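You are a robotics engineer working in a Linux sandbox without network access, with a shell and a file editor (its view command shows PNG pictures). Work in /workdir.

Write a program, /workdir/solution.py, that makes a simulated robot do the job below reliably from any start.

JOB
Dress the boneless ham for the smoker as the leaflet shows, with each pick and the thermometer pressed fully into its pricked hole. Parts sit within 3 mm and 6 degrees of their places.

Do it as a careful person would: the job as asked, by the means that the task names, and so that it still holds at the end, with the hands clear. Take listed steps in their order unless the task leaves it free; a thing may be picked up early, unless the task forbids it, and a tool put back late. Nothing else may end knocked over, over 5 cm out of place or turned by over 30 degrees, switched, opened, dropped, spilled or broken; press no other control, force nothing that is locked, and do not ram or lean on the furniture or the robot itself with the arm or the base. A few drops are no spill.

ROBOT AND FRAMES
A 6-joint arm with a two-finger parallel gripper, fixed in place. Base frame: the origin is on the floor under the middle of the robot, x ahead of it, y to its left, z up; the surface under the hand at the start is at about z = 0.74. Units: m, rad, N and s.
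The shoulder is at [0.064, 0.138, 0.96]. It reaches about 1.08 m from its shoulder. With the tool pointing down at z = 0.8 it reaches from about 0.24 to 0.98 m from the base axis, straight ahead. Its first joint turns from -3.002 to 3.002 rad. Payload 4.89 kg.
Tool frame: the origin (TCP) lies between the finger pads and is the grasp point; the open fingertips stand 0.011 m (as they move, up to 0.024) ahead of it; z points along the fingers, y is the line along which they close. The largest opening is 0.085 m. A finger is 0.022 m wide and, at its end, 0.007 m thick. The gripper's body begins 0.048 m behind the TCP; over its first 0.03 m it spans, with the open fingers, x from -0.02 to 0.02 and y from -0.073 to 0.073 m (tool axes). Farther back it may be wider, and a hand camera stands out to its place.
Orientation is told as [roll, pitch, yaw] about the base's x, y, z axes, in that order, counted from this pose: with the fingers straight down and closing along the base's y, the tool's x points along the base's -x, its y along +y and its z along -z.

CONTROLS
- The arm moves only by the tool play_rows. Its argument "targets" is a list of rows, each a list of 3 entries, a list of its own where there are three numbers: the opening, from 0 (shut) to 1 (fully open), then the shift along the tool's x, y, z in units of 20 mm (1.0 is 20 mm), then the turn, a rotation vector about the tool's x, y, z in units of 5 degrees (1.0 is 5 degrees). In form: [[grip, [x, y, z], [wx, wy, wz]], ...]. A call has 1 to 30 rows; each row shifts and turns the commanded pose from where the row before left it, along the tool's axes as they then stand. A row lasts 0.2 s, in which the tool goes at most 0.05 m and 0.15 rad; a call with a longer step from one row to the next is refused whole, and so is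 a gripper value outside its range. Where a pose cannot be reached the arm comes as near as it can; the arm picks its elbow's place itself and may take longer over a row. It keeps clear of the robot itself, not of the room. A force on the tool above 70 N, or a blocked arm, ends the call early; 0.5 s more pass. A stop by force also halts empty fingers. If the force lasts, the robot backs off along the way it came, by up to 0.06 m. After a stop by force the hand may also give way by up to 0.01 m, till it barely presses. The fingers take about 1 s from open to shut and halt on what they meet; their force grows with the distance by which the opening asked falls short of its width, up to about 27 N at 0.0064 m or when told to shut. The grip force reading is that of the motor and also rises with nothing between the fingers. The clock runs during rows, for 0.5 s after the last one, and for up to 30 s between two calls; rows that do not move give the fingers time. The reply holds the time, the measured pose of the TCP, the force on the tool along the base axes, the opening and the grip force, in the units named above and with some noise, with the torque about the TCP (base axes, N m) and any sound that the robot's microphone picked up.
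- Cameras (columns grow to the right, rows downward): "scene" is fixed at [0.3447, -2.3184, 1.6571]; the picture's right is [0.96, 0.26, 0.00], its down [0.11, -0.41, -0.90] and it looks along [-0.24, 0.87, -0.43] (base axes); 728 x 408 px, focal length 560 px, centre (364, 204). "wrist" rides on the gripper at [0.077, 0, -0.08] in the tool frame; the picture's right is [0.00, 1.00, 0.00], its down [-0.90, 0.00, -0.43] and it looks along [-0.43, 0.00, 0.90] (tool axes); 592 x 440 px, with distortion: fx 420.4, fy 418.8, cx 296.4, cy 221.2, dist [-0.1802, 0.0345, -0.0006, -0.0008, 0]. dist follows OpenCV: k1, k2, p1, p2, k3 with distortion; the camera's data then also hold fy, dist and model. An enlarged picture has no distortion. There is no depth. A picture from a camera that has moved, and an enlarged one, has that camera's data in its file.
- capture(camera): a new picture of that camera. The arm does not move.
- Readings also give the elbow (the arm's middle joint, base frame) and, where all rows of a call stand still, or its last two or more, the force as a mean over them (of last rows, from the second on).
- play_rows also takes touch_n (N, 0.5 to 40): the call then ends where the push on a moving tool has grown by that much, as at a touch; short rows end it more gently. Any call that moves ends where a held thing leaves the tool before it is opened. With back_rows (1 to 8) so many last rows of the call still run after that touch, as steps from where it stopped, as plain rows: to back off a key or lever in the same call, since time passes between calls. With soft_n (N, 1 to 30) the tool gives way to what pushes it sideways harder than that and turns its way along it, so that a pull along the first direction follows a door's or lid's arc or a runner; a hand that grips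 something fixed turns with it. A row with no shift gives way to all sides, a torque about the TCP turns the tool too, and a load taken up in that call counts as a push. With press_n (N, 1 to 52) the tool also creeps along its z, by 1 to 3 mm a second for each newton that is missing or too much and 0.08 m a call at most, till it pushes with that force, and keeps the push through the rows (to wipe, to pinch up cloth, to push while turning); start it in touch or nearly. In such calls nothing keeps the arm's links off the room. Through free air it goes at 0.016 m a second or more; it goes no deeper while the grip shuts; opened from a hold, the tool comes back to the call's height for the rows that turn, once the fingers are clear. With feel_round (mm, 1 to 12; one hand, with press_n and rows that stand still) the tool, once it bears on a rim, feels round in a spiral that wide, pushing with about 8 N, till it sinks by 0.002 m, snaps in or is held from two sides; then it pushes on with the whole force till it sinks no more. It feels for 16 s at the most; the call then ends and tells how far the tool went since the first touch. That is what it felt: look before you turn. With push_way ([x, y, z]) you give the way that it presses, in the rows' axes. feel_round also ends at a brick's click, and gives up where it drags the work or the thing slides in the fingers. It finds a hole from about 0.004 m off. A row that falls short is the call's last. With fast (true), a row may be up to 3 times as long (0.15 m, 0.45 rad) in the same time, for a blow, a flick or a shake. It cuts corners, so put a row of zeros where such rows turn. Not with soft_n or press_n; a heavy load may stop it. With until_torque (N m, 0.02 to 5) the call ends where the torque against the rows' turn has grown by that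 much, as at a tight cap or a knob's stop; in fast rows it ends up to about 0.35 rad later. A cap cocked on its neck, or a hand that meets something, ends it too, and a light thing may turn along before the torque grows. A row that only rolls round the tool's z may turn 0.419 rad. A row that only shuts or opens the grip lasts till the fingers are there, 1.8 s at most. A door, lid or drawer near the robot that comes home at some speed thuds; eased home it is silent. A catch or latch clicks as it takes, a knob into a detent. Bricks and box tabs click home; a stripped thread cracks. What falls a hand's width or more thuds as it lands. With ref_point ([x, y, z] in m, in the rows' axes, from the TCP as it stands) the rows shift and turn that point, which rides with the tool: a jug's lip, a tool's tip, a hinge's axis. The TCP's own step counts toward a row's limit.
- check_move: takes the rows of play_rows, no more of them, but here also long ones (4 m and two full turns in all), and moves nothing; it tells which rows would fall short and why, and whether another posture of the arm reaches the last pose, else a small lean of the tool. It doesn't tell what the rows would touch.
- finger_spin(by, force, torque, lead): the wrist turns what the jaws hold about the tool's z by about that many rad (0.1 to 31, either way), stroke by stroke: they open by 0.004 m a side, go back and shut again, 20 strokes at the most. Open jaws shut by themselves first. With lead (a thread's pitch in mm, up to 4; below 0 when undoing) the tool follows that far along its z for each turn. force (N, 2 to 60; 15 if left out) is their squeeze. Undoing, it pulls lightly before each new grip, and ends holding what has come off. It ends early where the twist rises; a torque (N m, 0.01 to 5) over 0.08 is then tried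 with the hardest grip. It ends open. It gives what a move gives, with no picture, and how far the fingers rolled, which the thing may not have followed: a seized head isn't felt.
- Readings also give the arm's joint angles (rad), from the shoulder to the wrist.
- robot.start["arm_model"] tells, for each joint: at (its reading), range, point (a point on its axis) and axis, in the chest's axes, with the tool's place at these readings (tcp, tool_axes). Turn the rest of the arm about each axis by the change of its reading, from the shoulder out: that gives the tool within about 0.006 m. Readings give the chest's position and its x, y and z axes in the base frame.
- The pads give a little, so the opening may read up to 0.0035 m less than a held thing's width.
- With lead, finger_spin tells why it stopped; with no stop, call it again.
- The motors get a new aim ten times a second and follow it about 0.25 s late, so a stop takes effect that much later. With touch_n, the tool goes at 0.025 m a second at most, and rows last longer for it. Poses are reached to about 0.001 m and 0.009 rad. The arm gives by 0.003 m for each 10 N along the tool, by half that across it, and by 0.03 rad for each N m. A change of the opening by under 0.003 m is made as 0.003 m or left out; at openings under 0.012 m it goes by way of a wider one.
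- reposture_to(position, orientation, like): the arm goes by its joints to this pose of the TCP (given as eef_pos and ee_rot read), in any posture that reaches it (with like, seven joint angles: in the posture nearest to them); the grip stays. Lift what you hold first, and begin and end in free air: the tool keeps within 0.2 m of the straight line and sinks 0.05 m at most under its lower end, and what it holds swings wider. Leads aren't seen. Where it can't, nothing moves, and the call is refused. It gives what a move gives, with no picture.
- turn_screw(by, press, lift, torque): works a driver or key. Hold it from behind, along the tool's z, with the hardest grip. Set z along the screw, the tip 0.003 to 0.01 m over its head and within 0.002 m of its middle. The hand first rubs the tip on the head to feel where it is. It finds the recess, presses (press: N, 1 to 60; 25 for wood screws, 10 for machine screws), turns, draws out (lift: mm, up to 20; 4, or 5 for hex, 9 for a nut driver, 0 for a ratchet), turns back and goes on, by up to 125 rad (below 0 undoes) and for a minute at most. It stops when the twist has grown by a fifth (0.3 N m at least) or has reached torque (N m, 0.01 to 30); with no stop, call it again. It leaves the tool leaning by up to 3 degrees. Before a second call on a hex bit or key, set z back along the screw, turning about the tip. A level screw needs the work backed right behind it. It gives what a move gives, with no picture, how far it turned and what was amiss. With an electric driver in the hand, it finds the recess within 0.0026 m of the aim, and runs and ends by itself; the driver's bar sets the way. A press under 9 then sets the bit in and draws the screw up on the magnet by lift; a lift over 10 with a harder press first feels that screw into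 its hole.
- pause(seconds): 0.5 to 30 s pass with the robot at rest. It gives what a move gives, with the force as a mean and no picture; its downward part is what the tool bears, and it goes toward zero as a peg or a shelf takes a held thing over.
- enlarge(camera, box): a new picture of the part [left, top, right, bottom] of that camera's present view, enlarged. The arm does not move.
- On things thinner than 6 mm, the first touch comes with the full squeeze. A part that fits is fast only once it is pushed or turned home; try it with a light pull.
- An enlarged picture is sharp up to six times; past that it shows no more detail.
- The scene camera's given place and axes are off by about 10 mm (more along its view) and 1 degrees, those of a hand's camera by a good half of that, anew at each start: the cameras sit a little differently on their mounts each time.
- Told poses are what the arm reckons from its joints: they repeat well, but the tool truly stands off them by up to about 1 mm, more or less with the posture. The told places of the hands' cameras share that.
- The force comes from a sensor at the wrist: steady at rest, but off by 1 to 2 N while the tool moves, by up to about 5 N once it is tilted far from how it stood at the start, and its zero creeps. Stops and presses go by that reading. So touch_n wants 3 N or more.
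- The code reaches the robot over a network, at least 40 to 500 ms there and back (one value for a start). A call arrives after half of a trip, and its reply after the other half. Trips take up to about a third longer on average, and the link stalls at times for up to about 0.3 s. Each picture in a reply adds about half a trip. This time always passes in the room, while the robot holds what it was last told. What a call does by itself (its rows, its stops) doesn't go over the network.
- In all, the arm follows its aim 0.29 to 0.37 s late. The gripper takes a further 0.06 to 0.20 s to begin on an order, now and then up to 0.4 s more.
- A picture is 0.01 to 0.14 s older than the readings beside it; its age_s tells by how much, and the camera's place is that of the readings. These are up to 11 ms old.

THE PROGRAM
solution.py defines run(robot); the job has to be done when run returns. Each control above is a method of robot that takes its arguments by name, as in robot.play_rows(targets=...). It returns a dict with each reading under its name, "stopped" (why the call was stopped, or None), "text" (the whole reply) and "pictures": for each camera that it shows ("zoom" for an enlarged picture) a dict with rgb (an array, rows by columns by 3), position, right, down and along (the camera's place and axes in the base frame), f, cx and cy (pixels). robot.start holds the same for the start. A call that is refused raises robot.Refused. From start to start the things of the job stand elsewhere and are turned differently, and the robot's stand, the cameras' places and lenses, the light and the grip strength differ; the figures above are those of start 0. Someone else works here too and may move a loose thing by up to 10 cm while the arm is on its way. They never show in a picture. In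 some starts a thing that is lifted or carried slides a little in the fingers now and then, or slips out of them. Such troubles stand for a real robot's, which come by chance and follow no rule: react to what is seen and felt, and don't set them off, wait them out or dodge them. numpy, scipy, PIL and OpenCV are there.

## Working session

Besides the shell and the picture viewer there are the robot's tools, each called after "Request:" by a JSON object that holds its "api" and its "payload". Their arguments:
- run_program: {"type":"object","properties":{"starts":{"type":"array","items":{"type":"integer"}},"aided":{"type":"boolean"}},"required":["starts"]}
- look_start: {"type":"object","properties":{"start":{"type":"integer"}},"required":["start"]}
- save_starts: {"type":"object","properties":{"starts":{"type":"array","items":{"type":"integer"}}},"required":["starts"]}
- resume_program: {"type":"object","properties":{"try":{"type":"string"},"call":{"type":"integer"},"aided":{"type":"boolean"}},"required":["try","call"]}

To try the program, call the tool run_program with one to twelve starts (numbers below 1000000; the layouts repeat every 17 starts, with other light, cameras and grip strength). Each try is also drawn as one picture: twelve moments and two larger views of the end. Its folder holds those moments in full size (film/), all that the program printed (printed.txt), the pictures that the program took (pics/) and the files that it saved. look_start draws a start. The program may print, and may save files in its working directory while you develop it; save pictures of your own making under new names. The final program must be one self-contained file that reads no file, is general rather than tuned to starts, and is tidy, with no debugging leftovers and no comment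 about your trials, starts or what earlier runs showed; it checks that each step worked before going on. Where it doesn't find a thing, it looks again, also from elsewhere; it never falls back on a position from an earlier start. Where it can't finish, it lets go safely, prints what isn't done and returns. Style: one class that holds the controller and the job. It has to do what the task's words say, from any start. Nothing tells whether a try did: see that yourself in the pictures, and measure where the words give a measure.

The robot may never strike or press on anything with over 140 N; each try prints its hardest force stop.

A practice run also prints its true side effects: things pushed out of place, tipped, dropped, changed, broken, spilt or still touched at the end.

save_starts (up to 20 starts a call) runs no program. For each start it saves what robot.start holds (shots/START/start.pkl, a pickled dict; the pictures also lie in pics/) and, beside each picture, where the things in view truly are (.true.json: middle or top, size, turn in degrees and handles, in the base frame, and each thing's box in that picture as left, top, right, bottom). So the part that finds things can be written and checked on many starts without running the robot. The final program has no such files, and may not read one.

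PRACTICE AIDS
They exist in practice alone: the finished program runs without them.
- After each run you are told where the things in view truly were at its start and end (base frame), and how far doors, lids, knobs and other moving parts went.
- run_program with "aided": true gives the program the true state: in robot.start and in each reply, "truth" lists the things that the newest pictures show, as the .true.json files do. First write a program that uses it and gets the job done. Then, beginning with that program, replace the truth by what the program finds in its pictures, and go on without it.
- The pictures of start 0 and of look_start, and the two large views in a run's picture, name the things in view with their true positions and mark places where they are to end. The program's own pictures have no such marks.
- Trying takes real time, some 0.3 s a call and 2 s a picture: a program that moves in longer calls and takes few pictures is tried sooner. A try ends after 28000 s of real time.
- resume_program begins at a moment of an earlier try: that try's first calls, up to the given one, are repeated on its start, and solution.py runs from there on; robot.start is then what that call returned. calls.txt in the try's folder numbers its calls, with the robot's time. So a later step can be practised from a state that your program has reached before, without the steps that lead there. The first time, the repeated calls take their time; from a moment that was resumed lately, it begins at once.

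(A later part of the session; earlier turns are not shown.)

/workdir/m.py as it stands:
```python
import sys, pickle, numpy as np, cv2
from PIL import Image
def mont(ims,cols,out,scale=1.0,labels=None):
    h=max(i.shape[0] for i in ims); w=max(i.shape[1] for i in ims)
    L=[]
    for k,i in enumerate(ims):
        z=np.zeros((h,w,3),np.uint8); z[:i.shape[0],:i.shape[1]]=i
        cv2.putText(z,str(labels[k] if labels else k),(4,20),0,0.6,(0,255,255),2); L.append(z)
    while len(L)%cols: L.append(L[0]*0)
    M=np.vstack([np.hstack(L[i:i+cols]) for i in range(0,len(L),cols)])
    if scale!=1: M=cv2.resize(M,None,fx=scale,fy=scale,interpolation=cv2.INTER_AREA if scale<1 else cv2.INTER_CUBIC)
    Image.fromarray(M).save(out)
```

View /workdir/runs/014_start11/film.png

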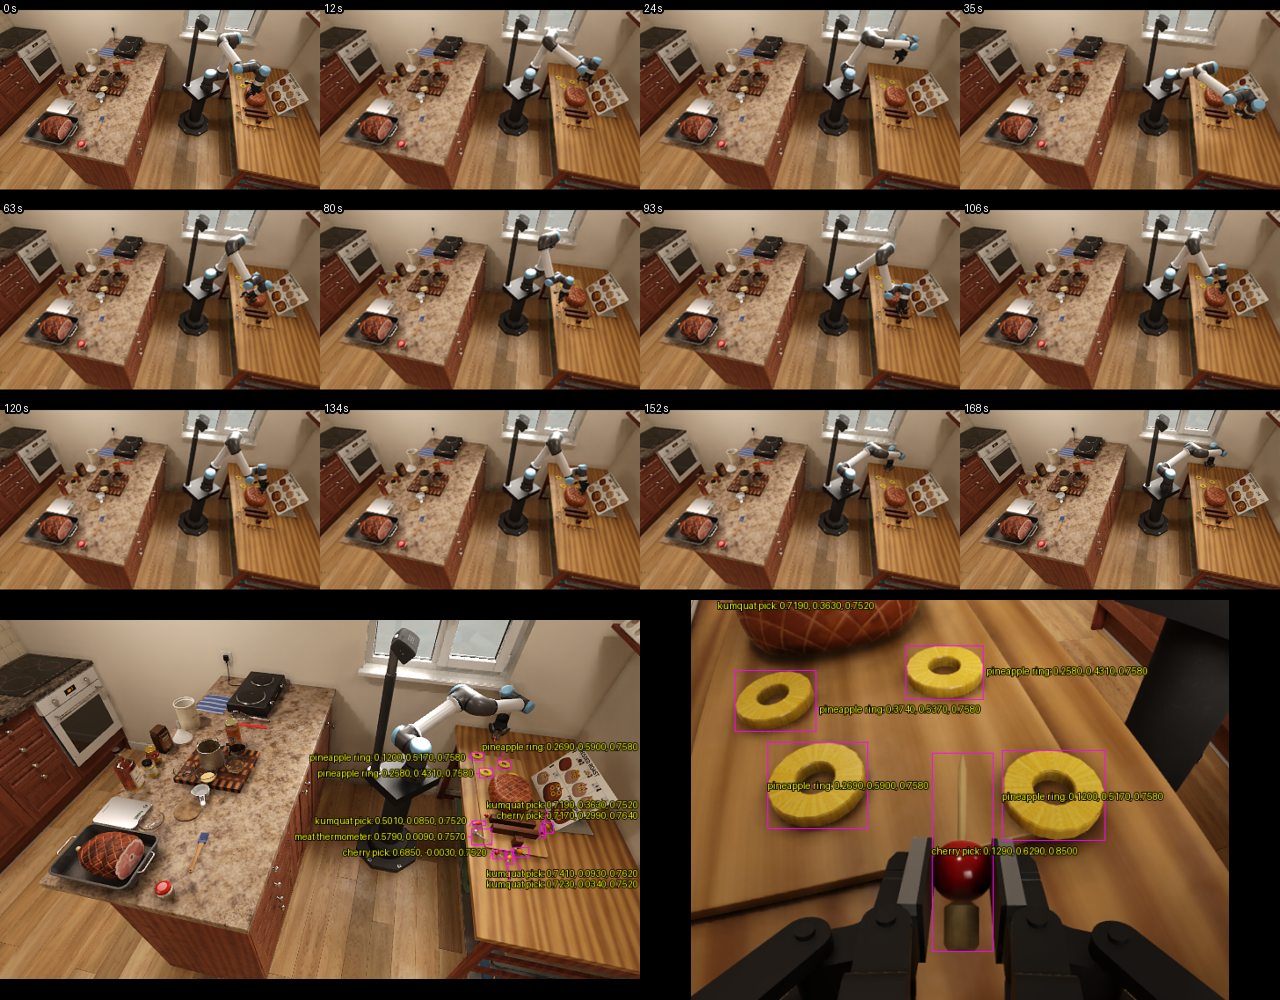

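```bash
cd /workdir && cat runs/014_start5/log.txt | cut -c1-200
```

```text
26 board q 1.68
26 found ['ri1.8', 'ri1.8', 'ri1.8', 'ri1.4', 'ch1.7', 'ch1.7', 'ch1.6', 'ch1.6', 'ku1.7', 'ku1.7', 'ku1.7', 'ku1.4', 'th1.2'] table 740.5
26 == advance cherry [1, 2, 3, 4] t=40
32 examine cherry q0.77 m1.60 err [ 1.  -0.4  0.7] dtilt 0 tilt 101 moved [0.1 0.4 0.3]
32 take cherry cost 1.6 P w 22 open 36 lean 101 ay 0.00 tilt 0 
36   feel 6.0 True [-0.3  0.  -0.2] F [0.6 0.3 0.3]
37   grip 22.0 -> 22.4 f 0.1
38   grip 18.7 -> 21.2 f 5.4
39   held w 21.2 asked 18.7 f 5.8
39 pivot
45 measure q 0.75 lean 28 dat [2.  0.  1.6] dtip [0.5 5.5 2.1] err [ 0.2  0.2 -2.7] dtilt -1 tilt 8
46   exact [ 0.1 -0.4 -0.3]
47   stop: stopped in row 10: the force on the tool changed b F [0.  1.4 2.3]
47   feel 3.5 False [0.9 0.3 3. ] F [0.  1.4 2.3]
49   exact [ 0.4 -0.1 -0.7]
50   feel 3.5 True [-1.2 -0.3  0.4] F [0.2 2.4 1.8]
51   feel 5.0 True [-1.2  0.   0.2] F [1.  1.  1.8]
54 released q0.89 off [-0.1  0.1  0.9] letgo [ 0.2  2.1 18.2] err [1.  0.  0.5] dtilt 1 tilt 0
54 press proud 0.9
57   exact [ 0.3 -0.3  0.1]
58   stop: stopped in row 11: the force on the tool changed b F [0.  0.6 1.6]
58   !! heard: snap
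58   feel 17.0 False [ 0.5 -0.2 13.6] F [0.  0.6 1.6]
59 == advance cherry [2, 3, 4] t=135
65 examine cherry q0.80 m1.50 err [ 0.6 -0.1 -0. ] dtilt 0 tilt 0 moved [ 0.2 -0.3 -0.1]
65 take cherry cost 1.5 D w 22 open 36 lean 15 ay 0.00 tilt 15 
69   feel 6.0 True [-0.5  0.1 -0.2] F [1.3 1.5 0.8]
70   grip 22.0 -> 22.0 f 0.3
71   grip 18.7 -> 21.2 f 5.0
72   held w 21.2 asked 18.7 f 5.2
74 measure q 0.90 lean 16 dat [-0.2  0.  -0.1] dtip [ 0.5 -0.1 -0.3] err [0.8 0.  0. ] dtilt 1 tilt 0
75   exact [0.5 0.4 0.5]
76   feel 3.5 True [ 0.8 -0.2  0.1] F [-0.2  0.1  1.1]
77   feel 5.0 True [ 0.8 -0.   0.1] F [0.3 0.5 1.7]
80 released q0.88 off [0.2 0.  1.7] letgo [ 0.8  0.1 18.2] err [ 0.5 -0.   1.2] dtilt 2 tilt 0
80 press proud 1.7
83   exact [ 0.2 -0.   0. ]
84   stop: stopped in row 11: the force on the tool changed b F [1.  0.2 1.1]
84   !! heard: snap
84   feel 17.0 False [ 0.8  0.4 13.5] F [1.  0.2 1.1]
85 == advance cherry [3, 4] t=196
91 examine cherry q0.71 m1.54 err [ 0.8 -0.1  0.5] dtilt 1 tilt 101 moved [-0.3 -0.3  0.5]
91 take cherry cost 1.6 P w 22 open 36 lean 102 ay -0.00 tilt 0 
94   feel 6.0 True [-0.7 -0.8 -0.5] F [ 0.3 -0.6  0.1]
95   grip 22.0 -> 22.0 f 0.4
96   grip 18.7 -> 21.2 f 5.8
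97   held w 21.2 asked 18.7 f 6.0
97 pivot
103 measure q 0.76 lean 42 dat [-0.1  0.  -0. ] dtip [ 2.5  0.1 -2.2] err [ 0.4 -0.1  1.2] dtilt -1 tilt 5
104   exact [-0.7 -0.2  0. ]
105   feel 3.5 True [-0.5  0.2  0. ] F [0.  2.5 2.1]
106   feel 5.0 True [0.1 1.  0.1] F [0.2 2.2 1.5]
109 released q0.90 off [-0.1  0.1  0.9] letgo [ 0.1  1.1 18.1] err [0.4 0.3 0.4] dtilt 1 tilt 0
109 press proud 0.9
112   exact [0.9 0.  0.2]
113   stop: stopped in row 13: the force on the tool changed b F [1.4 0.3 1.5]
113   !! heard: snap
113   feel 17.0 False [ 0.8  0.  13.5] F [1.4 0.3 1.5]
114 == advance cherry [4] t=268
120 examine cherry q0.76 m1.58 err [ 0.6 -0.   0.7] dtilt 1 tilt 101 moved [0.7 1.  1.4]
120 take cherry cost 9.3 L w 22 open 36 lean 118 ay -0.57 tilt 17 
123   feel 6.0 True [ 0.8 -0.9 -0.5] F [-0.1  0.8  0.8]
124   grip 22.0 -> 22.8 f 2.3
125   grip 18.7 -> 20.8 f 6.0
126   held w 20.4 asked 18.7 f 5.6
126 lay down
128   feel 4.0 True [ 0.4  0.1 -0. ] F [0.4 0.5 1.1]
130 == advance cherry [4] t=310
136 examine cherry q0.87 m1.72 err [-0.3  0.2  0.4] dtilt 0 tilt 101 moved [ 2.5  1.6 -1.9]
136 take cherry cost 1.2 P w 22 open 36 lean 101 ay -0.00 tilt 0 
139   feel 6.0 True [ 0.9  0.8 -0.2] F [0.4 0.9 0.1]
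140   grip 22.0 -> 22.0 f 0.1
141   grip 18.7 -> 21.2 f 6.4
142   held w 21.2 asked 18.7 f 6.4
142 pivot
148 measure q 0.90 lean 27 dat [-0.3  0.1 -0.2] dtip [-2.2 -2.   0.8] err [ 0.7 -0.   0.4] dtilt -0 tilt 4
149   exact [ 0.2 -0.8 -0.5]
150   feel 3.5 True [ 0.2  0.4 -0.3] F [1.  1.2 1.3]
151   feel 5.0 True [ 0.4  0.3 -0.6] F [0.3 2.  1.2]
154 released q0.92 off [ 0.  -0.   1.2] letgo [ 0.4  0.2 17.4] err [0.8 0.  0.5] dtilt 1 tilt 0
154 press proud 1.2
157   exact [ 0.1 -0.4  0.4]
158   stop: stopped in row 11: the force on the tool changed b F [0.3 0.3 1.3]
158   !! heard: snap
158   feel 17.0 False [ 0.1 -0.2 13.8] F [0.3 0.3 1.3]
163 inspect 4 -> 4
163 Traceback (most recent call last):
  File "solution.py", line 1677, in run
    try: s.dress()
         ~~~~~~~^^
  File "solution.py", line 1580, in dress
    self.do_steps()
    ~~~~~~~~~~~~~^^
  File "solution.py", line 1652, in do_steps
    STEPS[:] = mine + rest; s.n_mine = len(mine); HamDresser.do_steps(s)
                                                  ~~~~~~~~~~~~~~~~~~~^^^
  File "solution.py", line 1558, in do_steps
    self.inspect()
    ~~~~~~~~~~~~^^
  File "solution.py", line 1656, in inspect
    if s.skip and not any(s.missing(*st) for st in STEPS[:s.n_mine]): raise Abort()
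                                                                      ^^^^^^^^^^^^^
<run_path>.Abort

163 end t=384 real 498 cpu 49
```

```bash
cd /workdir && cat dev.py | head -60; cat h.py
```

```text
import pickle, time, traceback, copy, os
np.set_printoptions(precision=1, suppress=True, linewidth=200)
LOG, PICS, STATES = [], [], {}
OFF = {'ring': 0, 'cherry': .01, 'kumquat': .01, 'thermometer': .047}
class Proxy:
    n = 0; truth = []; t = 0
    def __init__(s, robot): s.r = robot; s.start = robot.start; s.Refused = robot.Refused
    def __getattr__(s, name):
        def call(**k):
            o = getattr(s.r, name)(**k); Proxy.n += 1; Proxy.t = o.get('time_s', Proxy.t)
            if name == 'capture': Proxy.truth = o.get('truth') or []
            if o['stopped']: print('  stop:', o['stopped'][:50], 'F', np.array(o['ft_force']))
            for l in o['text'].split('\n'):
                if 'heard' in l: print('  !!', l[:60])
            return o
        return call
def print(*a): LOG.append(f'{Proxy.n} ' + ' '.join(str(x) for x in a))
def terr(p):
    c = p.at + p.axis * OFF[p.kind]; T = [t for t in Proxy.truth if p.kind in t['name']]
    if not T: return ''
    t = min(T, key=lambda t: np.linalg.norm(t['centre'] - c))
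    return f"err {(c - t['centre']) * 1000} dtilt {angle_between(p.axis, -UP) / DEG - t['tilt']:.0f} tilt {t['tilt']}"
class Dev(HamDresser):
    tag = ''
    def state(s): return copy.deepcopy({k: v for k, v in vars(s).items() if k not in ('robot', 'hands', 'rng')})
    def make_view(s, pic):
        PICS.append(dict(n=Proxy.n, pic={k: v for k, v in pic.items() if k != 'rgb'}, p=s.at.copy(), R=s.axes.copy(), w=s.opening, truth=Proxy.truth))
        return HamDresser.make_view(s, pic)
    def find_work_place(s):
        HamDresser.find_work_place(s); print('found', [p.kind[:2] + f'{p.merit:.1f}' for p in s.loose], 'table', round(s.table * 1000, 1))
    def find_board(s, v):
        q = HamDresser.find_board(s, v); print('board q', round(q, 2)); return q
    def survey(s):
        HamDresser.survey(s); print('survey', [p.kind[:2] + f'{p.merit:.1f}' for p in s.loose])
    def advance(s, kind, holes):
        STATES[Proxy.n] = s.state(); print('== advance', kind, holes, f't={Proxy.t:.0f}'); return HamDresser.advance(s, kind, holes)
    def examine(s, part):
        STATES[Proxy.n] = s.state()
        p, v = HamDresser.examine(s, part); print('examine', p.kind, f'q{p.quality:.2f} m{p.merit:.2f}', terr(p), 'moved', (p.at - part.at) * 1000); return p, v
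    def take(s, part, g, views):
        a = part.axis @ g.axes
        print('take', part.kind, f'cost {g.cost:.1f}', 'DPL'[g.use], f'w {g.width*1000:.0f} open {g.opening*1000:.0f} lean {np.arctan2(a[0],a[2])/DEG:.0f} ay {a[1]:.2f} tilt {angle_between(g.axes[:,2],-UP)/DEG:.0f}', 'blocked' if g.blocker else '')
        HamDresser.take(s, part, g, views); print(f'  held w {s.opening*1000:.1f} asked {s.asked*1000:.1f} f {s.squeeze:.1f}')
    def set_grip(s, w):
        HamDresser.set_grip(s, w)
        if s.tag == 'close': print(f'  grip {w*1000:.1f} -> {s.opening*1000:.1f} f {s.squeeze:.1f}')
    def close_jaws(s, w):
        s.tag = 'close'; HamDresser.close_jaws(s, w); s.tag = ''
    def measure_held(s, slack):
        STATES[Proxy.n] = s.state()
        b = s.held; q = HamDresser.measure_held(s, slack); h = s.held
        print(f'measure q {q:.2f} lean {np.arctan2(h.axis[0],h.axis[2])/DEG:.0f}', 'dat', (h.at - b.at) * 1000, 'dtip', (part_tip(h) - part_tip(b)) * 1000, terr(moved(h, s.aim, s.aim_axes))); return q
    skip = (); troubles = 0
    def choose_part(s, kind): return HamDresser.choose_part(s, kind)
    def recover(s):
        s.troubles += 1
        if s.troubles > MAXT: raise Abort()
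        HamDresser.recover(s)
import sys,pickle,time,os
os.system('cd /workdir; cat src/*.py > tmp/lib%d.py; mv tmp/lib%d.py lib.py'%(os.getpid(),os.getpid()))
from lib import *
from m import mont
np.set_printoptions(precision=1,suppress=True,linewidth=200)
START=pickle.load(open('shots/1/start.pkl','rb'))
def load(run,nc=13):
    L=pickle.load(open(f'runs/{run}/log.pkl','rb'))
    h=HamDresser(Record(start=START)); V=[]
    for e in L:
        h.at,h.axes,h.opening=e['p'],e['R'],(0.085 if e.get('w') is None else e['w']); V.append(h.make_view(e['pic']))
    h.find_ham(V[0]); h.calibrate(V[:nc]); [h.place_view(v) for v in V]; h.find_board(V[5:nc]); h.find_leaflet(V[5:nc]); h.model_fixed_things(); h.find_wood(V[5:nc])
    for v in V: h.prepare(v)
    return h,L,V
OFF={'ring':0,'cherry':.01,'kumquat':.01,'thermometer':.047}
def terr(p,T):
    c=p.at+p.axis*OFF[p.kind]; T=[t for t in T if p.kind in t['name']]
    if not T: return np.ones(3),0,None
    t=min(T,key=lambda t:np.linalg.norm(t['centre']-c))
    return (c-t['centre'])*1000, angle_between(p.axis,-UP)/DEG-t['tilt'], t
def draw(h,view,parts,centre=None,half=70,scale=3):
    im=cv2.resize(view.rgb.astype(np.uint8),None,fx=scale,fy=scale,interpolation=cv2.INTER_CUBIC)
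    for p,col in zip(parts,[(0,255,255),(255,0,255)]*19):
        P,_=part_outline(p,view.at)
        for u in (h.project(view,P)[0]+0.5)*scale: cv2.circle(im,(int(u[0]),int(u[1])),1 if scale>2 else 0,col,-1)
    if centre is None: return im
    u=h.project(view,centre)[0]*scale; x,y=int(u[0]),int(u[1]); r=int(half*scale)
    return im[max(y-r,0):max(y+r,1),max(x-r,0):max(x+r,1)]
from PIL import Image
class Run:
    def __init__(s,name):
        s.name=name; d=pickle.load(open(f'runs/{name}/log.pkl','rb')); s.pics={p['n']:p for p in d['pics']}; s.states=d['states']
        import glob; fs=sorted(glob.glob(f'runs/{name}/pics/*_wrist.png'),key=lambda f:int(f.split('/')[-1].split('_')[0]))[1:]; s.files=dict(zip(s.pics,fs))
    def ctl(s,n):
        h=HamDresser(Record(start=START)); k=max(k for k in s.states if k<=n); import copy
        vars(h).update(copy.deepcopy(s.states[k])); s.h=h; return h
    def rgb(s,n): return np.array(Image.open(s.files[n]).convert('RGB'))
    def view(s,n,h=None):
        h=h or s.h; e=s.pics[n]; keep=h.at,h.axes,h.opening
        h.at,h.axes,h.opening=e['p'],e['R'],e['w']; v=h.prepare(h.make_view(dict(e['pic'],rgb=s.rgb(n)))); h.at,h.axes,h.opening=keep
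        v.truth=e['truth']; v.n=n; return v
    def between(s,a,b): return [n for n in s.pics if a<n<=b]
```

```bash
cd /workdir && cat runs/014_start2/log.txt | cut -c1-160 | grep -v "exact\|stop: stopped in row [0-9]*: the force" | head -120
```

```text
32 board q 1.83
32 found ['ri1.8', 'ri1.8', 'ri1.7', 'ri1.6', 'ch1.6', 'ch1.6', 'ch1.5', 'ch1.4', 'ku1.8', 'ku1.8', 'ku1.7', 'ku1.6', 'th1.3'] table 740.1
32 == advance thermometer [0] t=62
38 examine thermometer q0.48 m1.06 err [ -0.1  -1.7 -14.1] dtilt 20 tilt 83 moved [  1.7  -0.7 -35.5]
38 Trying again: the hand has no room to grip the thermometer.
56 survey ['th1.4', 'ri1.8', 'ri1.8', 'ri1.8', 'ri1.6', 'ch1.5', 'ch1.5', 'ch1.5', 'ch1.4', 'ku1.7', 'ku1.7', 'ku1.7', 'ku1.5']
56 == advance thermometer [0] t=124
62 examine thermometer q0.52 m1.28 err [ 0.4 -0.7  1.2] dtilt -3 tilt 83 moved [ 3.7 -2.6  0. ]
62 take thermometer cost 0.9 D w 42 open 56 lean 30 ay -0.00 tilt 50 
65   feel 6.0 True [0.1 0.5 0.3] F [-2.5 -1.3  0.3]
66   grip 42.0 -> 42.5 f 0.4
67   grip 38.7 -> 41.3 f 17.4
68   held w 41.3 asked 38.7 f 17.2
70 measure q 0.79 lean 30 dat [-0.1 -0.5 -0.1] dtip [ 1.  -2.3 -0.7] err [-0.6 -0.9  0.4] dtilt -1 tilt 3
72   feel 3.5 True [ 0.7  0.3 -0.1] F [0.9 0.9 0. ]
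73   feel 5.0 False [ 0.1 -0.3 16.2] F [ 0.9  0.  -1.1]
76 released q0.57 off [-1.9  1.3 28.4] letgo [ 0.2 -0.3 31.2] err [ 1.6  1.6 -2.5] dtilt 0 tilt 2
76 press proud 28.4
80   !! heard: snap
81   feel 17.0 False [ 1.6  0.4 13.4] F [0.7 0.3 1.8]
82   feel 10.0 False [ 0.7  0.2 13.5] F [0.6 0.5 1.2]
83 Trying again: the thermometer did not go home.
101 survey ['th1.1', 'ri1.8', 'ri1.7', 'ri1.7', 'ri1.6', 'ch1.6', 'ch1.6', 'ch1.5', 'ch1.5', 'ku1.8', 'ku1.8', 'ku1.6', 'ku1.5']
101 == advance thermometer [0] t=229
107 examine thermometer q0.75 m1.50 err [-0.5 -1.  -0.9] dtilt -0 tilt 1 moved [ 9.  -5.9 28.1]
107 press proud -0.9
111   feel 17.0 False [ 1.5  0.  13.2] F [0.2 0.  1. ]
112   feel 10.0 False [ 0.8 -0.1 13.3] F [0.  0.1 1.4]
113 Trying again: the thermometer did not go home.
131 survey ['th0.9', 'ri1.8', 'ri1.8', 'ri1.8', 'ri1.7', 'ch1.6', 'ch1.6', 'ch1.5', 'ch1.4', 'ku1.7', 'ku1.7', 'ku1.7', 'ku1.5']
131 == advance thermometer [0] t=298
137 examine thermometer q0.50 m1.00 err [ 0.5 -0.   3.4] dtilt 1 tilt 0 moved [ 4.3 -7.1 14.2]
137 press proud 3.3
141   feel 17.0 False [ 0.6  0.1 13.2] F [-0.3  0.5  1.8]
142   feel 10.0 False [ 0.4 -0.2 13.2] F [0.  0.5 1.4]
143 Trying again: the thermometer did not go home.
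161 survey ['th1.1', 'ri1.8', 'ri1.8', 'ri1.5', 'ri1.5', 'ch1.6', 'ch1.5', 'ch1.5', 'ch1.5', 'ku1.7', 'ku1.7', 'ku1.7', 'ku1.5']
161 == advance thermometer [0] t=370
167 examine thermometer q0.67 m1.34 err [ 0.2 -1.1 -0.9] dtilt 1 tilt 0 moved [-0.1 -0.2 -1.2]
167 press proud -0.9
171   feel 17.0 False [ 0.  -0.2 13.2] F [-0.5  0.4  1.8]
172   feel 10.0 False [ 0.1 -0.2 13.2] F [-0.3  0.6  1.3]
173 Trying again: the thermometer did not go home.
191 survey ['th1.3', 'ri1.9', 'ri1.8', 'ri1.7', 'ri1.7', 'ch1.7', 'ch1.6', 'ch1.5', 'ch1.4', 'ku1.8', 'ku1.7', 'ku1.7', 'ku1.5']
191 == advance thermometer [0] t=441
197 examine thermometer q0.63 m1.26 err [-0.2 -0.8 -1.1] dtilt 1 tilt 0 moved [-0.2  0.9 -1.4]
197 press proud -1.1
201   feel 17.0 False [ 0.   0.5 13.2] F [-0.5  0.7  1.7]
202   feel 10.0 False [-0.2  0.4 13.2] F [-0.7  0.7  0.9]
203 Trying again: the thermometer did not go home.
221 survey ['th1.2', 'ri1.8', 'ri1.7', 'ri1.7', 'ri1.5', 'ch1.6', 'ch1.6', 'ch1.6', 'ch1.5', 'ku1.7', 'ku1.7', 'ku1.7', 'ku1.5']
221 == advance thermometer [0] t=507
227 examine thermometer q0.72 m1.45 err [-0.1 -0.3 -1.4] dtilt 0 tilt 0 moved [ 0.3 -1.1  0.3]
227 press proud -1.4
231   feel 17.0 False [ 0.6  0.9 13.2] F [-0.5  0.9  1.8]
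232   feel 10.0 False [ 0.4  0.6 13.3] F [0.  0.6 1. ]
233 Trying again: the thermometer did not go home.
233 Traceback (most recent call last):
  File "solution.py", line 1677, in run
    try: s.dress()
         ~~~~~~~^^
  File "solution.py", line 1580, in dress
    self.do_steps()
    ~~~~~~~~~~~~~^^
  File "solution.py", line 1652, in do_steps
    STEPS[:] = mine + rest; s.n_mine = len(mine); HamDresser.do_steps(s)
                                                  ~~~~~~~~~~~~~~~~~~~^^^
  File "solution.py", line 1551, in do_steps
    self.recover()
    ~~~~~~~~~~~~^^
  File "solution.py", line 1648, in recover
    if s.troubles > MAXT: raise Abort()
                          ^^^^^^^^^^^^^
<run_path>.Abort

233 end t=541 real 659 cpu 84
```

```bash
cd /workdir && cat runs/014_start8/log.txt | cut -c1-160 | grep -v "exact\|stop: stopped in row [0-9]*: the force on the tool ch" | head -100; cat runs/014_start6/log.txt | cut -c1-160 | grep -v "exact\|stop: stopped in row [0-9]*: the force on the tool ch" | head -60
```

```text
26 board q 1.84
26 found ['ri1.8', 'ri1.8', 'ri1.8', 'ri1.8', 'ch1.7', 'ch1.6', 'ch1.6', 'ch1.5', 'ku1.8', 'ku1.7', 'ku1.4', 'ku1.2', 'th1.4'] table 740.4
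26 == advance kumquat [5, 6, 7, 8] t=42
32 examine kumquat q0.77 m1.64 err [-0.6  0.6  0.5] dtilt 1 tilt 99 moved [ 0.4  0.1 -0.3]
32 take kumquat cost 1.2 P w 22 open 36 lean 100 ay 0.00 tilt 0 
35   feel 6.0 True [ 0.6  0.5 -0.1] F [-1.1 -0.6 -0.5]
36   grip 22.0 -> 21.5 f 0.6
37   grip 18.7 -> 21.2 f 9.1
38   held w 21.2 asked 18.7 f 8.6
38 pivot
43 measure q 0.43 lean 29 dat [ 0.3 -0.5  0.2] dtip [-0.1 -0.8  0.5] err [ 3.6 -0.7 -3.7] dtilt -9 tilt 10
45   feel 3.5 False [ 0.3 -0.1  1. ] F [-0.7 -0.2 -1. ]
48   feel 3.5 True [ 0.3 -0.3  0.9] F [-0.1 -1.   0.7]
49   feel 5.0 False [ 1.  -0.1 11.9] F [-0.8 -0.5 -1.4]
52   feel 3.5 True [-0.2 -0.4 -0.5] F [-0.7 -0.9 -1.6]
53   feel 5.0 False [ 0.2 -0.3 10.7] F [-0.5 -1.7 -2.4]
56   feel 3.5 True [-0.6  0.3  0.7] F [-0.9  0.3 -2. ]
57   feel 5.0 False [-0.1  0.1 10.6] F [-0.4 -0.4 -1.6]
60   feel 3.5 True [-0.6 -0.   0.5] F [-1.1 -0.1 -1.2]
61   feel 5.0 False [-0.1 -0.   9.9] F [-0.3 -0.4 -1.3]
64   feel 3.5 True [-0.2 -0.1  0.3] F [-1.  -1.  -1.7]
65   feel 5.0 False [0.5 0.2 9.1] F [-0.3 -0.7 -1.8]
68   feel 3.5 True [-0.4  0.2  1.3] F [-0.2 -0.1 -1.4]
69   feel 5.0 False [0.1 0.1 8.2] F [-0.7 -0.7 -1.5]
70   !! heard: thud
78 Trying again: the kumquat is no longer there.
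96 survey ['ku1.7', 'ku1.6', 'ku1.5', 'ku1.4', 'ri1.8', 'ri1.8', 'ri1.7', 'ri1.7', 'ch1.6', 'ch1.6', 'ch1.6', 'ch1.5', 'th1.4']
96 == advance kumquat [5, 6, 7, 8] t=201
102 examine kumquat q0.87 m1.67 err [-0.5  1.2  0.1] dtilt 1 tilt 99 moved [ 0.4  0.4 -0.2]
102 take kumquat cost 1.5 P w 22 open 36 lean 100 ay 0.00 tilt 0 
105   feel 6.0 True [-0.2 -0.1  1. ] F [-0.5 -0.8  1. ]
106   grip 22.0 -> 22.0 f 0.0
107   grip 18.7 -> 21.2 f 9.6
108   held w 21.2 asked 18.7 f 9.3
108 pivot
113 measure q 0.89 lean 32 dat [-0.4  0.8 -0.2] dtip [ 0.8 -0.4 -1. ] err [-0.3 -0.4  0.7] dtilt 0 tilt 2
115   feel 3.5 True [-0.6  0.3 -0.1] F [-1.  -1.1 -0.9]
116   feel 5.0 True [-0.7  0.2 -0.3] F [-1.  -1.3 -0.8]
119 released q0.91 off [ 0.1 -0.1  1. ] letgo [-0.7  0.  17.6] err [-0.3  0.5  0.4] dtilt 0 tilt 0
119 press proud 1.0
123   !! heard: snap
123   feel 17.0 False [-0.7  0.3 13.2] F [-0.6 -0.1  1.3]
124 == advance kumquat [6, 7, 8] t=276
130 examine kumquat q0.84 m1.70 err [0.5 0.4 0.8] dtilt 1 tilt 92 moved [0.4 0.  0.9]
130 take kumquat cost 3.8 P w 22 open 36 lean 93 ay 0.17 tilt 1 
134   feel 6.0 True [ 0.1 -0.2  1.2] F [-0.1 -0.7  0.3]
135   grip 22.0 -> 22.0 f 0.0
136   grip 18.7 -> 20.9 f 9.5
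137   held w 20.9 asked 18.7 f 9.2
137 pivot
142 measure q 0.55 lean 22 dat [ 0.4 -0.3  0.3] dtip [-5.5 -0.8  3.3] err [ 0.4 -0.   0.5] dtilt 4 tilt 4
144 measure q 0.54 lean 25 dat [-0.4 -0.3 -0.3] dtip [ 2.1  0.3 -1.5] err [ 0.2 -0.1  0.9] dtilt -7 tilt 10
146   feel 3.5 False [0.3 0.4 5.8] F [-1.3 -0.8 -0.4]
149   feel 3.5 False [ 0.1 -0.2  5.7] F [-0.6 -0.6 -0.4]
152   feel 3.5 False [ 0.4 -0.6  5.8] F [-0.2 -0.5 -0.7]
155   feel 3.5 False [-0.2 -0.4  5.6] F [-0.3 -0.6 -0.9]
158   feel 3.5 False [0.3 0.1 5.6] F [ 0.  -0.9 -0.3]
161   feel 3.5 False [0.7 0.4 5.5] F [-1.1 -0.3 -0.6]
164   feel 3.5 False [ 0.1 -0.1  5.6] F [-2.  -1.1 -0.2]
166 Trying again: the kumquat did not find its hole.
168 lay down
169   stop: stopped in row 18: the arm was blocked; the comman F [ 0.3 -0.5 -3.9]
169 Trying again: stopped in row 18: the arm was blocked; the commanded pose is now the measured one.
171 lay down
172   stop: stopped in row 3: the force on the tool passed its F [ 1.1  0.2 -2.9]
172 Trying again: stopped in row 3: the force on the tool passed its limit at 70 N (the readings are from after the stop); the commanded pose is now the measure
174 lay down
175   stop: stopped in row 3: the arm was blocked; the command F [ 0.   1.2 -3.9]
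175 Trying again: stopped in row 3: the arm was blocked; the commanded pose is now the measured one.
177   stop: stopped in row 7: the arm was blocked (hand on som F [ 1.4 -0.2 -3.6]
177 Trying again: stopped in row 7: the arm was blocked (hand on something outside); the commanded pose is now the measured one.
179   stop: stopped in row 6: the arm was blocked (hand on som F [ 0.5 -0.3 -2.2]
179 Trying again: stopped in row 6: the arm was blocked (hand on something outside); the commanded pose is now the measured one.
179 Traceback (most recent call last):
  File "solution.py", line 1677, in run
    try: s.dress()
         ~~~~~~~^^
  File "solution.py", line 1580, in dress
    self.do_steps()
    ~~~~~~~~~~~~~^^
  File "solution.py", line 1652, in do_steps
    STEPS[:] = mine + rest; s.n_mine = len(mine); HamDresser.do_steps(s)
                                                  ~~~~~~~~~~~~~~~~~~~^^^
  File "solution.py", line 1551, in do_steps
    self.recover()
    ~~~~~~~~~~~~^^
  File "solution.py", line 1648, in recover
    if s.troubles > MAXT: raise Abort()
                          ^^^^^^^^^^^^^
<run_path>.Abort

179 end t=394 real 532 cpu 45
26 board q 1.83
26 found ['ri1.8', 'ri1.8', 'ri1.7', 'ri1.6', 'ch1.7', 'ch1.6', 'ch1.6', 'ch1.5', 'ku1.8', 'ku1.7', 'ku1.7', 'ku1.6', 'th1.3'] table 740.3
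26 == advance thermometer [0] t=40
32 examine thermometer q0.66 m1.30 err [-0.2  0.4 -0.7] dtilt -0 tilt 1 moved [ 0.2  0.1 -0.2]
32 take thermometer cost 0.5 D w 42 open 56 lean 29 ay -0.00 tilt 30 
35   feel 6.0 True [0.7 0.6 0.5] F [ 0.  -0.3 -0.3]
36   grip 42.0 -> 42.4 f 0.0
37   grip 38.7 -> 41.3 f 16.8
38   held w 41.3 asked 38.7 f 17.5
40 measure q 0.79 lean 29 dat [-0.8  0.  -0.7] dtip [-1.1 -1.2 -0.5] err [-1.4 -1.1 -0.2] dtilt -0 tilt 1
42   feel 3.5 True [0.2 0.4 1. ] F [-0.1 -0.2 -1.1]
43   feel 5.0 False [-0.1  0.4 13.3] F [-0.4 -0.3 -3. ]
46 released q0.65 off [-0.1  0.2 28.8] letgo [-0.1  0.3 28.3] err [-1.7 -1.5  1. ] dtilt 1 tilt 1
46 press proud 28.8
50   !! heard: snap
51   feel 17.0 False [-0.4 -0.3 13.4] F [ 0.1 -0.5  1. ]
52   feel 10.0 False [ 0.  -0.2 13.4] F [ 0.1 -0.3  0.9]
53 Trying again: the thermometer did not go home.
71 survey ['th0.9', 'ri1.9', 'ri1.8', 'ri1.7', 'ri1.7', 'ch1.6', 'ch1.6', 'ch1.6', 'ch1.6', 'ku1.8', 'ku1.7', 'ku1.7', 'ku1.7']
71 == advance thermometer [0] t=144
77 examine thermometer q0.54 m1.08 err [ -0.9  -1.9 -10.2] dtilt 0 tilt 1 moved [-0.9 -0.3  1.2]
77 take thermometer cost 0.6 D w 42 open 56 lean 30 ay 0.00 tilt 30 
80   feel 6.0 True [ 0.6  0.4 -0.4] F [ 0.   0.4 -0.5]
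81   grip 42.0 -> 42.4 f 0.1
82   grip 38.7 -> 40.8 f 16.8
83   !! heard: pop
83   held w 40.8 asked 38.7 f 16.9
85 measure q 0.70 lean 29 dat [-0.1  0.1 -0.1] dtip [-1.1  1.9  0.5] err [-1.3 -0.9 -9.9] dtilt 0 tilt 1
87   feel 3.5 True [-0.6 -0.1  0.5] F [ 0.  -0.3 -0.9]
88   feel 5.0 False [0.2 0.2 2.3] F [-0.3  0.1 -3. ]
91 released q0.51 off [ 0.3 -0.5 17.1] letgo [ 0.2  0.3 17.3] err [ -2.2  -1.  -10.6] dtilt 2 tilt 1
91 press proud 17.1
95   !! heard: snap
95   feel 17.0 False [-0.1  0.4 13.5] F [-0.5 -0.2  1.4]
100 inspect 1 -> 1
100 Traceback (most recent call last):
  File "solution.py", line 1677, in run
    try: s.dress()
         ~~~~~~~^^
  File "solution.py", line 1580, in dress
    self.do_steps()
    ~~~~~~~~~~~~~^^
  File "solution.py", line 1652, in do_steps
    STEPS[:] = mine + rest; s.n_mine = len(mine); HamDresser.do_steps(s)
                                                  ~~~~~~~~~~~~~~~~~~~^^^
  File "solution.py", line 1558, in do_steps
    self.inspect()
    ~~~~~~~~~~~~^^
  File "solution.py", line 1656, in inspect
    if s.skip and not any(s.missing(*st) for st in STEPS[:s.n_mine]): raise Abort()
                                                                      ^^^^^^^^^^^^^
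<run_path>.Abort

100 end t=212 real 292 cpu 36
```

```bash
cd /workdir && cat src/20_see.py | sed -n 1,250p
```

```text
    # ---------------------------------------------------------------- pictures

    def make_view(self, picture):
        view = Record(rgb=picture["rgb"].astype(np.float32), told_at=np.array(picture["position"]),
                      told_axes=Rotation.from_matrix(
                          np.array([picture[k] for k in ("right", "down", "along")]).T).as_matrix(),
                      focal=np.array([picture["f"], picture.get("fy", picture["f"])]),
                      centre=np.array([picture["cx"], picture["cy"]]) - 0.5,
                      dist=np.array(picture.get("dist", np.zeros(5))),
                      read_at=self.at, read_axes=self.axes, opening=self.opening, depth=None)
        self.place_view(view)
        return view

    def place_view(self, view):
        """Works out where the camera and the tool truly were for a picture."""
        told_at = view.told_at - self.told_shift
        view.at = told_at + view.told_axes @ self.mount[:3]
        view.axes = view.told_axes @ turn(self.mount[3:])
        view.tool_axes = view.told_axes @ self.lens_axes.T
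        view.tool_at = told_at - view.tool_axes @ LENS

    @staticmethod
    def project(view, points):
        local = (points - view.at) @ view.axes
        depth = np.maximum(local[..., 2], 1e-3)
        x, y = np.clip(local[..., 0] / depth, -1.5, 1.5), np.clip(local[..., 1] / depth, -1.5, 1.5)
        k1, k2, p1, p2, _ = view.dist
        r2 = x * x + y * y
        gain = 1 + r2 * (k1 + k2 * r2)
        bent = np.stack([x * gain + 2 * p1 * x * y + p2 * (r2 + 2 * x * x),
                         y * gain + 2 * p2 * x * y + p1 * (r2 + 2 * y * y)], -1)
        return bent * view.focal + view.centre, depth

    @staticmethod
    def rays(view, pixels):
        """Rays through pixels, scaled to a depth of one."""
        lens = np.array([[view.focal[0], 0, view.centre[0]], [0, view.focal[1], view.centre[1]], [0, 0, 1]])
        flat = cv2.undistortPointsIter(np.array(pixels, float).reshape(-1, 1, 2), lens, view.dist,
                                       None, None, (3, 15, 1e-6)).reshape(-1, 2)
        return np.c_[flat, np.ones(len(flat))] @ view.axes.T

    def on_level(self, view, pixels, height):
        rays = self.rays(view, pixels)
        return view.at + rays * ((height - view.at[2]) / np.minimum(rays[:, 2], -0.05))[:, None]

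    @staticmethod
    def pick_up_pixels(image, pixels, outside=0.0):
        flat = pixels.reshape(-1, 2).astype(np.float32)
        padded = np.vstack([flat, np.zeros((-len(flat) % 512 or 512, 2), np.float32)]).reshape(-1, 512, 2)
        values = cv2.remap(image, padded, None, cv2.INTER_LINEAR, borderValue=(outside,) * 4)
        return values.reshape(-1, *image.shape[2:])[:len(flat)].reshape(pixels.shape[:-1] + image.shape[2:])

    def sample(self, view, image, points):
        return self.pick_up_pixels(image, self.project(view, points)[0])

    def visible(self, view, points):
        """Which points are in the picture and hidden by neither the hand nor the fixed things."""
        pixels, depth = self.project(view, points)
        return depth < self.pick_up_pixels(view.depth, pixels) + 4 * MM

    def find_wood(self, views):
        """Takes the tint of the board, against which all colours are judged."""
        spots = self.placed(self.board, box_corners([np.r_[-0.37:-0.15:0.01, 0.29:0.37:0.01], np.r_[-0.14:0.14:0.01], (0.012,)]))
        colours = np.vstack([self.sample(view, view.rgb, spots) for view in views])
        logs = np.log(colours[colours[:, 0] > 0.7 * np.median(colours[colours[:, 0] > 0, 0])] + 5)
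        self.wood = np.median(logs[:, 1:] - logs[:, :1], 0)

    def prepare(self, view):
        """Adds the expected depth and the colour maps, taken against the colour of the wood."""
        rows, columns = view.rgb.shape[:2]
        grid = np.stack(np.meshgrid(np.arange(columns // 3) * 3 + 1, np.arange(rows // 3) * 3 + 1), -1)
        rays = self.rays(view, grid).astype(np.float32)
        local, eye = rays @ view.tool_axes.astype(np.float32), (view.at - view.tool_at) @ view.tool_axes
        hand = np.min([ray_entry(p, eye, local) for p in self.hand_model(view.opening).planes[:9]], 0)
        hits = np.array([ray_entry(solid.planes, view.at, rays) for solid in self.solids.values()])

        def spread(values, reach):
            small = cv2.erode(values.reshape(grid.shape[:2]).astype(np.float32), np.ones((reach, reach)))
            return cv2.resize(small, (columns, rows), interpolation=cv2.INTER_NEAREST)

        view.depth = np.minimum(spread(np.minimum(hits.min(0), 3), 1), spread(np.minimum(hand, 3), 3))
        view.clear = spread(np.isinf(hand), 7)
        behind = np.array(list(self.solids))[hits.argmin(0)]
        view.off_leaflet = spread(behind != "leaflet", 5)
        smooth = cv2.GaussianBlur(view.rgb, (0, 0), 0.8)
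        logs = np.log(smooth + 5)
        tint = logs[..., 1:] - logs[..., :1]
        green, blue = np.moveaxis(tint - self.wood, -1, 0)
        lit = np.clip(smooth[..., 0] / 40 - 0.2, 0, 1) * view.clear
        yellow = ramp(np.maximum(2 * green, 3 * green) - blue, 0.15, 0.35) * ramp(green, -0.6, -0.45) * lit
        view.stripes = np.dstack([green / 0.22, logs[..., 1] / 0.6, blue / 0.6])
        view.maps = {"ring": yellow, "kumquat": yellow * (1 - 0.6 * ramp(green, 0.03, 0.11)),
                     "cherry": ramp(green, -0.55, -0.95) * lit,
                     "thermometer": ramp(blue, 0.15, 0.55) * ramp(green, -0.02, 0.08) * lit}
        share = np.exp(self.wood).astype(np.float32)
        view.edges = np.dstack([smooth.mean(2), 3.5 * (smooth[..., 1] - share[0] * smooth[..., 0]),
                                1.5 * (smooth[..., 2] - share[1] * smooth[..., 0])])
        return view

    # ---------------------------------------------------------------- finding the fixed things

    def find_marks(self, view):
        """Pixels of dark holes with a white rim."""
        red, blue = (cv2.GaussianBlur(view.rgb[..., k], (0, 0), 0.6) for k in (0, 2))
        pit = cv2.GaussianBlur(red, (0, 0), 4) - cv2.GaussianBlur(red, (0, 0), 1.5)
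        spots = np.argwhere((pit == cv2.dilate(pit, np.ones((9, 9)))) & (pit > 8))[:, ::-1]
        angle = np.linspace(0, 2 * np.pi, 12, endpoint=False)
        circle = np.c_[np.cos(angle), np.sin(angle)]
        sizes = np.array([2.4, 3, 3.8, 4.8, 6, 7.5, 9.5])
        rims = spots[:, None, None] + sizes[:, None, None] * circle
        rim = np.sort(self.pick_up_pixels(blue, rims), -1)[..., 1]
        beyond = np.median(self.pick_up_pixels(blue, 2 * rims - spots[:, None, None], 255), -1)
        contrast = rim - np.maximum(beyond, blue[spots[:, 1], spots[:, 0]][:, None])
        marks = []
        for spot, by_size in zip(spots.astype(float), contrast):
            if by_size.max() < 16:
                continue
            size = sizes[by_size.argmax()]
            patch = box_corners([np.linspace(-size, size, 15)] * 2)
            patch = patch[np.linalg.norm(patch, axis=1) <= size]
            for _ in range(4):
                values = self.pick_up_pixels(red, spot + patch)
                weight = np.maximum(0.35 * values.min() + 0.65 * np.percentile(values, 80) - values, 0) + 1e-6
                spot = spot + weight @ patch / weight.sum()
            marks.append(spot)
        return np.reshape(marks, (-1, 2))

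    def find_ham(self, view):
        """Matches the pattern of holes in a picture; sets the ham's rough place if it is there."""
        marks = self.find_marks(view)[:40]
        if len(marks) < 7:
            return False
        spots = self.on_level(view, marks, TABLE_HEIGHT + HAM_TOP)
        flat, pattern = spots[:, 0] + 1j * spots[:, 1], HAM_HOLES[:, 0] + 1j * HAM_HOLES[:, 1]
        best = (2.6, None, None)
        for middle, other in itertools.permutations(flat, 2):
            spin = (other - middle) / pattern[1]
            if 0.88 < abs(spin) < 1.12:
                misses = np.abs(middle + spin * pattern[:, None] - flat).min(1)
                cost = np.minimum(misses / (15 * MM), 1).sum()
                best = min(best, (cost, middle, spin), key=lambda entry: entry[0])
        _, middle, spin = best
        if middle is None:
            return False
        yaw = np.angle(spin if (spin * 1j / middle).real > 0 else -spin)
        self.ham = Record(at=np.array([middle.real, middle.imag, TABLE_HEIGHT + HAM_TOP]), yaw=yaw)
        self.holes = self.ham.at + HAM_HOLES @ turn(UP * yaw).T
        return True

    def match_holes(self, view):
        """Pairs the marks in a picture with the ham's holes: (hole numbers, pixels)."""
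        marks = self.find_marks(view)
        if len(marks) < 3:
            return np.zeros(0, int), marks[:0]
        apart = self.on_level(view, marks, self.ham.at[2])[None] - self.holes[:, None]
        shifts = [s for s in apart.reshape(-1, 3) if np.linalg.norm(s) < 40 * MM] or [np.zeros(3)]
        misses = min((np.linalg.norm(apart - s, axis=-1) for s in shifts),
                     key=lambda m: np.minimum(m.min(1), 12 * MM).sum())
        numbers = np.flatnonzero(misses.min(1) < 12 * MM)
        return numbers, marks[misses.argmin(1)[numbers]]

    def calibrate(self, views):
        """Finds the camera's true mount and the ham's holes from several pictures of them."""
        self.lens_axes = Rotation.from_matrix([v.read_axes.T @ v.told_axes for v in views]).mean().as_matrix()
        self.told_shift = np.mean([v.told_at - v.read_at - v.read_axes @ LENS for v in views], 0)
        matches = [self.match_holes(view) for view in views]
        if sum(len(numbers) >= 5 for numbers, _ in matches) < 4:
            return False

        def misses(x):
            self.mount = x[:6]
            self.ham = Record(at=x[6:9], yaw=x[9])
            self.holes = self.ham.at + (HAM_HOLES + x[10:].reshape(-1, 3)) @ turn(UP * x[9]).T
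            result = [x[:6] * 15, x[10:] * 500]
            for view, (numbers, pixels) in zip(views, matches):
                self.place_view(view)
                result.append((self.project(view, self.holes[numbers])[0] - pixels).ravel())
            return np.concatenate(result)

        start = np.r_[self.mount, self.ham.at, self.ham.yaw, np.zeros(HAM_HOLES.size)]
        fit = least_squares(misses, start, loss="soft_l1", f_scale=0.4, x_scale=MM)
        self.table = fit.x[8] - HAM_TOP
        return np.median(np.abs(misses(fit.x)[6 + HAM_HOLES.size:])) < 0.4

    def placed(self, pose, points):
        """Points given in the axes of a thing on the table, for one or many poses (x, y, yaw)."""
        x, y, yaw = np.moveaxis(np.asarray(pose)[..., None, :], -1, 0)
        cos, sin = np.cos(yaw), np.sin(yaw)
        return np.stack([x + cos * points[:, 0] - sin * points[:, 1], y + sin * points[:, 0] + cos * points[:, 1],
                         self.table + points[:, 2] + 0 * x], -1)

    def find_board(self, views):
        """Finds the board by the dark holes in its racks."""
        pits = []
        for view in views:
            red = np.log(view.rgb[..., 0] + 10)
            pit = cv2.morphologyEx(cv2.GaussianBlur(red, (0, 0), 0.7), cv2.MORPH_BLACKHAT, np.ones((9, 9)))
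            pits.append([cv2.GaussianBlur(np.minimum(pit, 0.8), (0, 0), blur) for blur in (2.5, 1)])

        def score(poses, sharp):
            points = self.placed(poses, RACK_HOLES)
            return np.sqrt(sum(self.sample(v, pit[sharp], points) for v, pit in zip(views, pits))).mean(-1)

        rough = max((climb(lambda poses: score(poses, 0), [*self.ham.at[:2], self.ham.yaw + flip],
                           [12 * MM, 12 * MM, 1.5 * DEG], self.rng, 3000) for flip in (0, np.pi)),
                    key=lambda result: result[1])[0]
        self.board, quality = climb(lambda poses: score(poses, 1), rough, [MM, MM, 0.2 * DEG], self.rng)
        return quality

    def find_leaflet(self, views):
        """Finds the standing leaflet by the white margins at its foot and sides."""
        whites = []
        for view in views:
            logs = np.log(cv2.GaussianBlur(view.rgb, (0, 0), 1.2) + 5)
            white = np.clip((logs[..., 2] - logs[..., 0] + 0.65) / 0.3, 0, 1) * np.clip(logs[..., 2] - 3.6, 0, 1)
            whites.append(white.astype(np.float32))

        def border(inset):
            foot = [[x, inset] for x in np.linspace(-0.19, 0.19, 14)]
            sides = [[side * (LEAFLET[0] / 2 - inset), y] for side in (1, -1) for y in np.linspace(0.02, 0.12, 6)]
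            x, up = np.array(foot + sides).T
            return np.c_[x, up * np.cos(LEAFLET[2]), up * np.sin(LEAFLET[2])]

        def score(poses, inset):
            inner, outer = self.placed(poses, border(inset)), self.placed(poses, border(-inset))
            return sum(np.maximum(self.sample(v, white, inner) - self.pick_up_pixels(
                white, self.project(v, outer)[0], 1.0), 0) for v, white in zip(views, whites)).mean(-1)

        start = [*(self.ham.at + 0.19 * heading(self.ham.yaw + np.pi / 2))[:2], self.ham.yaw]
        rough, _ = climb(lambda poses: score(poses, 8 * MM), start, [0.05, 0.05, 7 * DEG], self.rng, 5000)
        self.leaflet, quality = climb(lambda poses: score(poses, 2 * MM), rough, [4 * MM, 4 * MM, DEG], self.rng)
        return quality

    def model_fixed_things(self):
        angle = np.linspace(0, 2 * np.pi, 20, endpoint=False)
        oval = np.c_[np.cos(angle), np.sin(angle)]
        oval = np.sign(oval) * np.abs(oval) ** 0.77
        ham = np.vstack([np.c_[oval * size, np.full(len(oval), z)] for size, z in
                         [((122, 98), 10), ((133, 108), 57), ((127, 103), 88), ((114, 92), 102)]]) * MM
        width, length, lean = LEAFLET
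        leaflet = np.array([[side * width / 2, y, z] for side in (1, -1) for y, z in
                            [(0, 0), (length * np.cos(lean), length * np.sin(lean)), (length * np.cos(lean), 0)]])
        corners = {"table": self.placed(self.board, box_corners([(-2, 2), (-2, 2), (-0.3, 0)])),
                   "ham": self.placed([*self.ham.at[:2], self.ham.yaw], ham),
                   "leaflet": self.placed(self.leaflet, leaflet),
                   "stand": self.arm.pivot + box_corners([(-0.1, 0.1), (-0.1, 0.1), (-0.9, -0.05)])}
        for name, spans in zip(("board", "inner rack", "outer rack", "block"), BOARD_BOXES):
            corners[name] = self.placed(self.board, box_corners(spans))
        self.solids = {name: convex_solid(points) for name, points in corners.items()}
```

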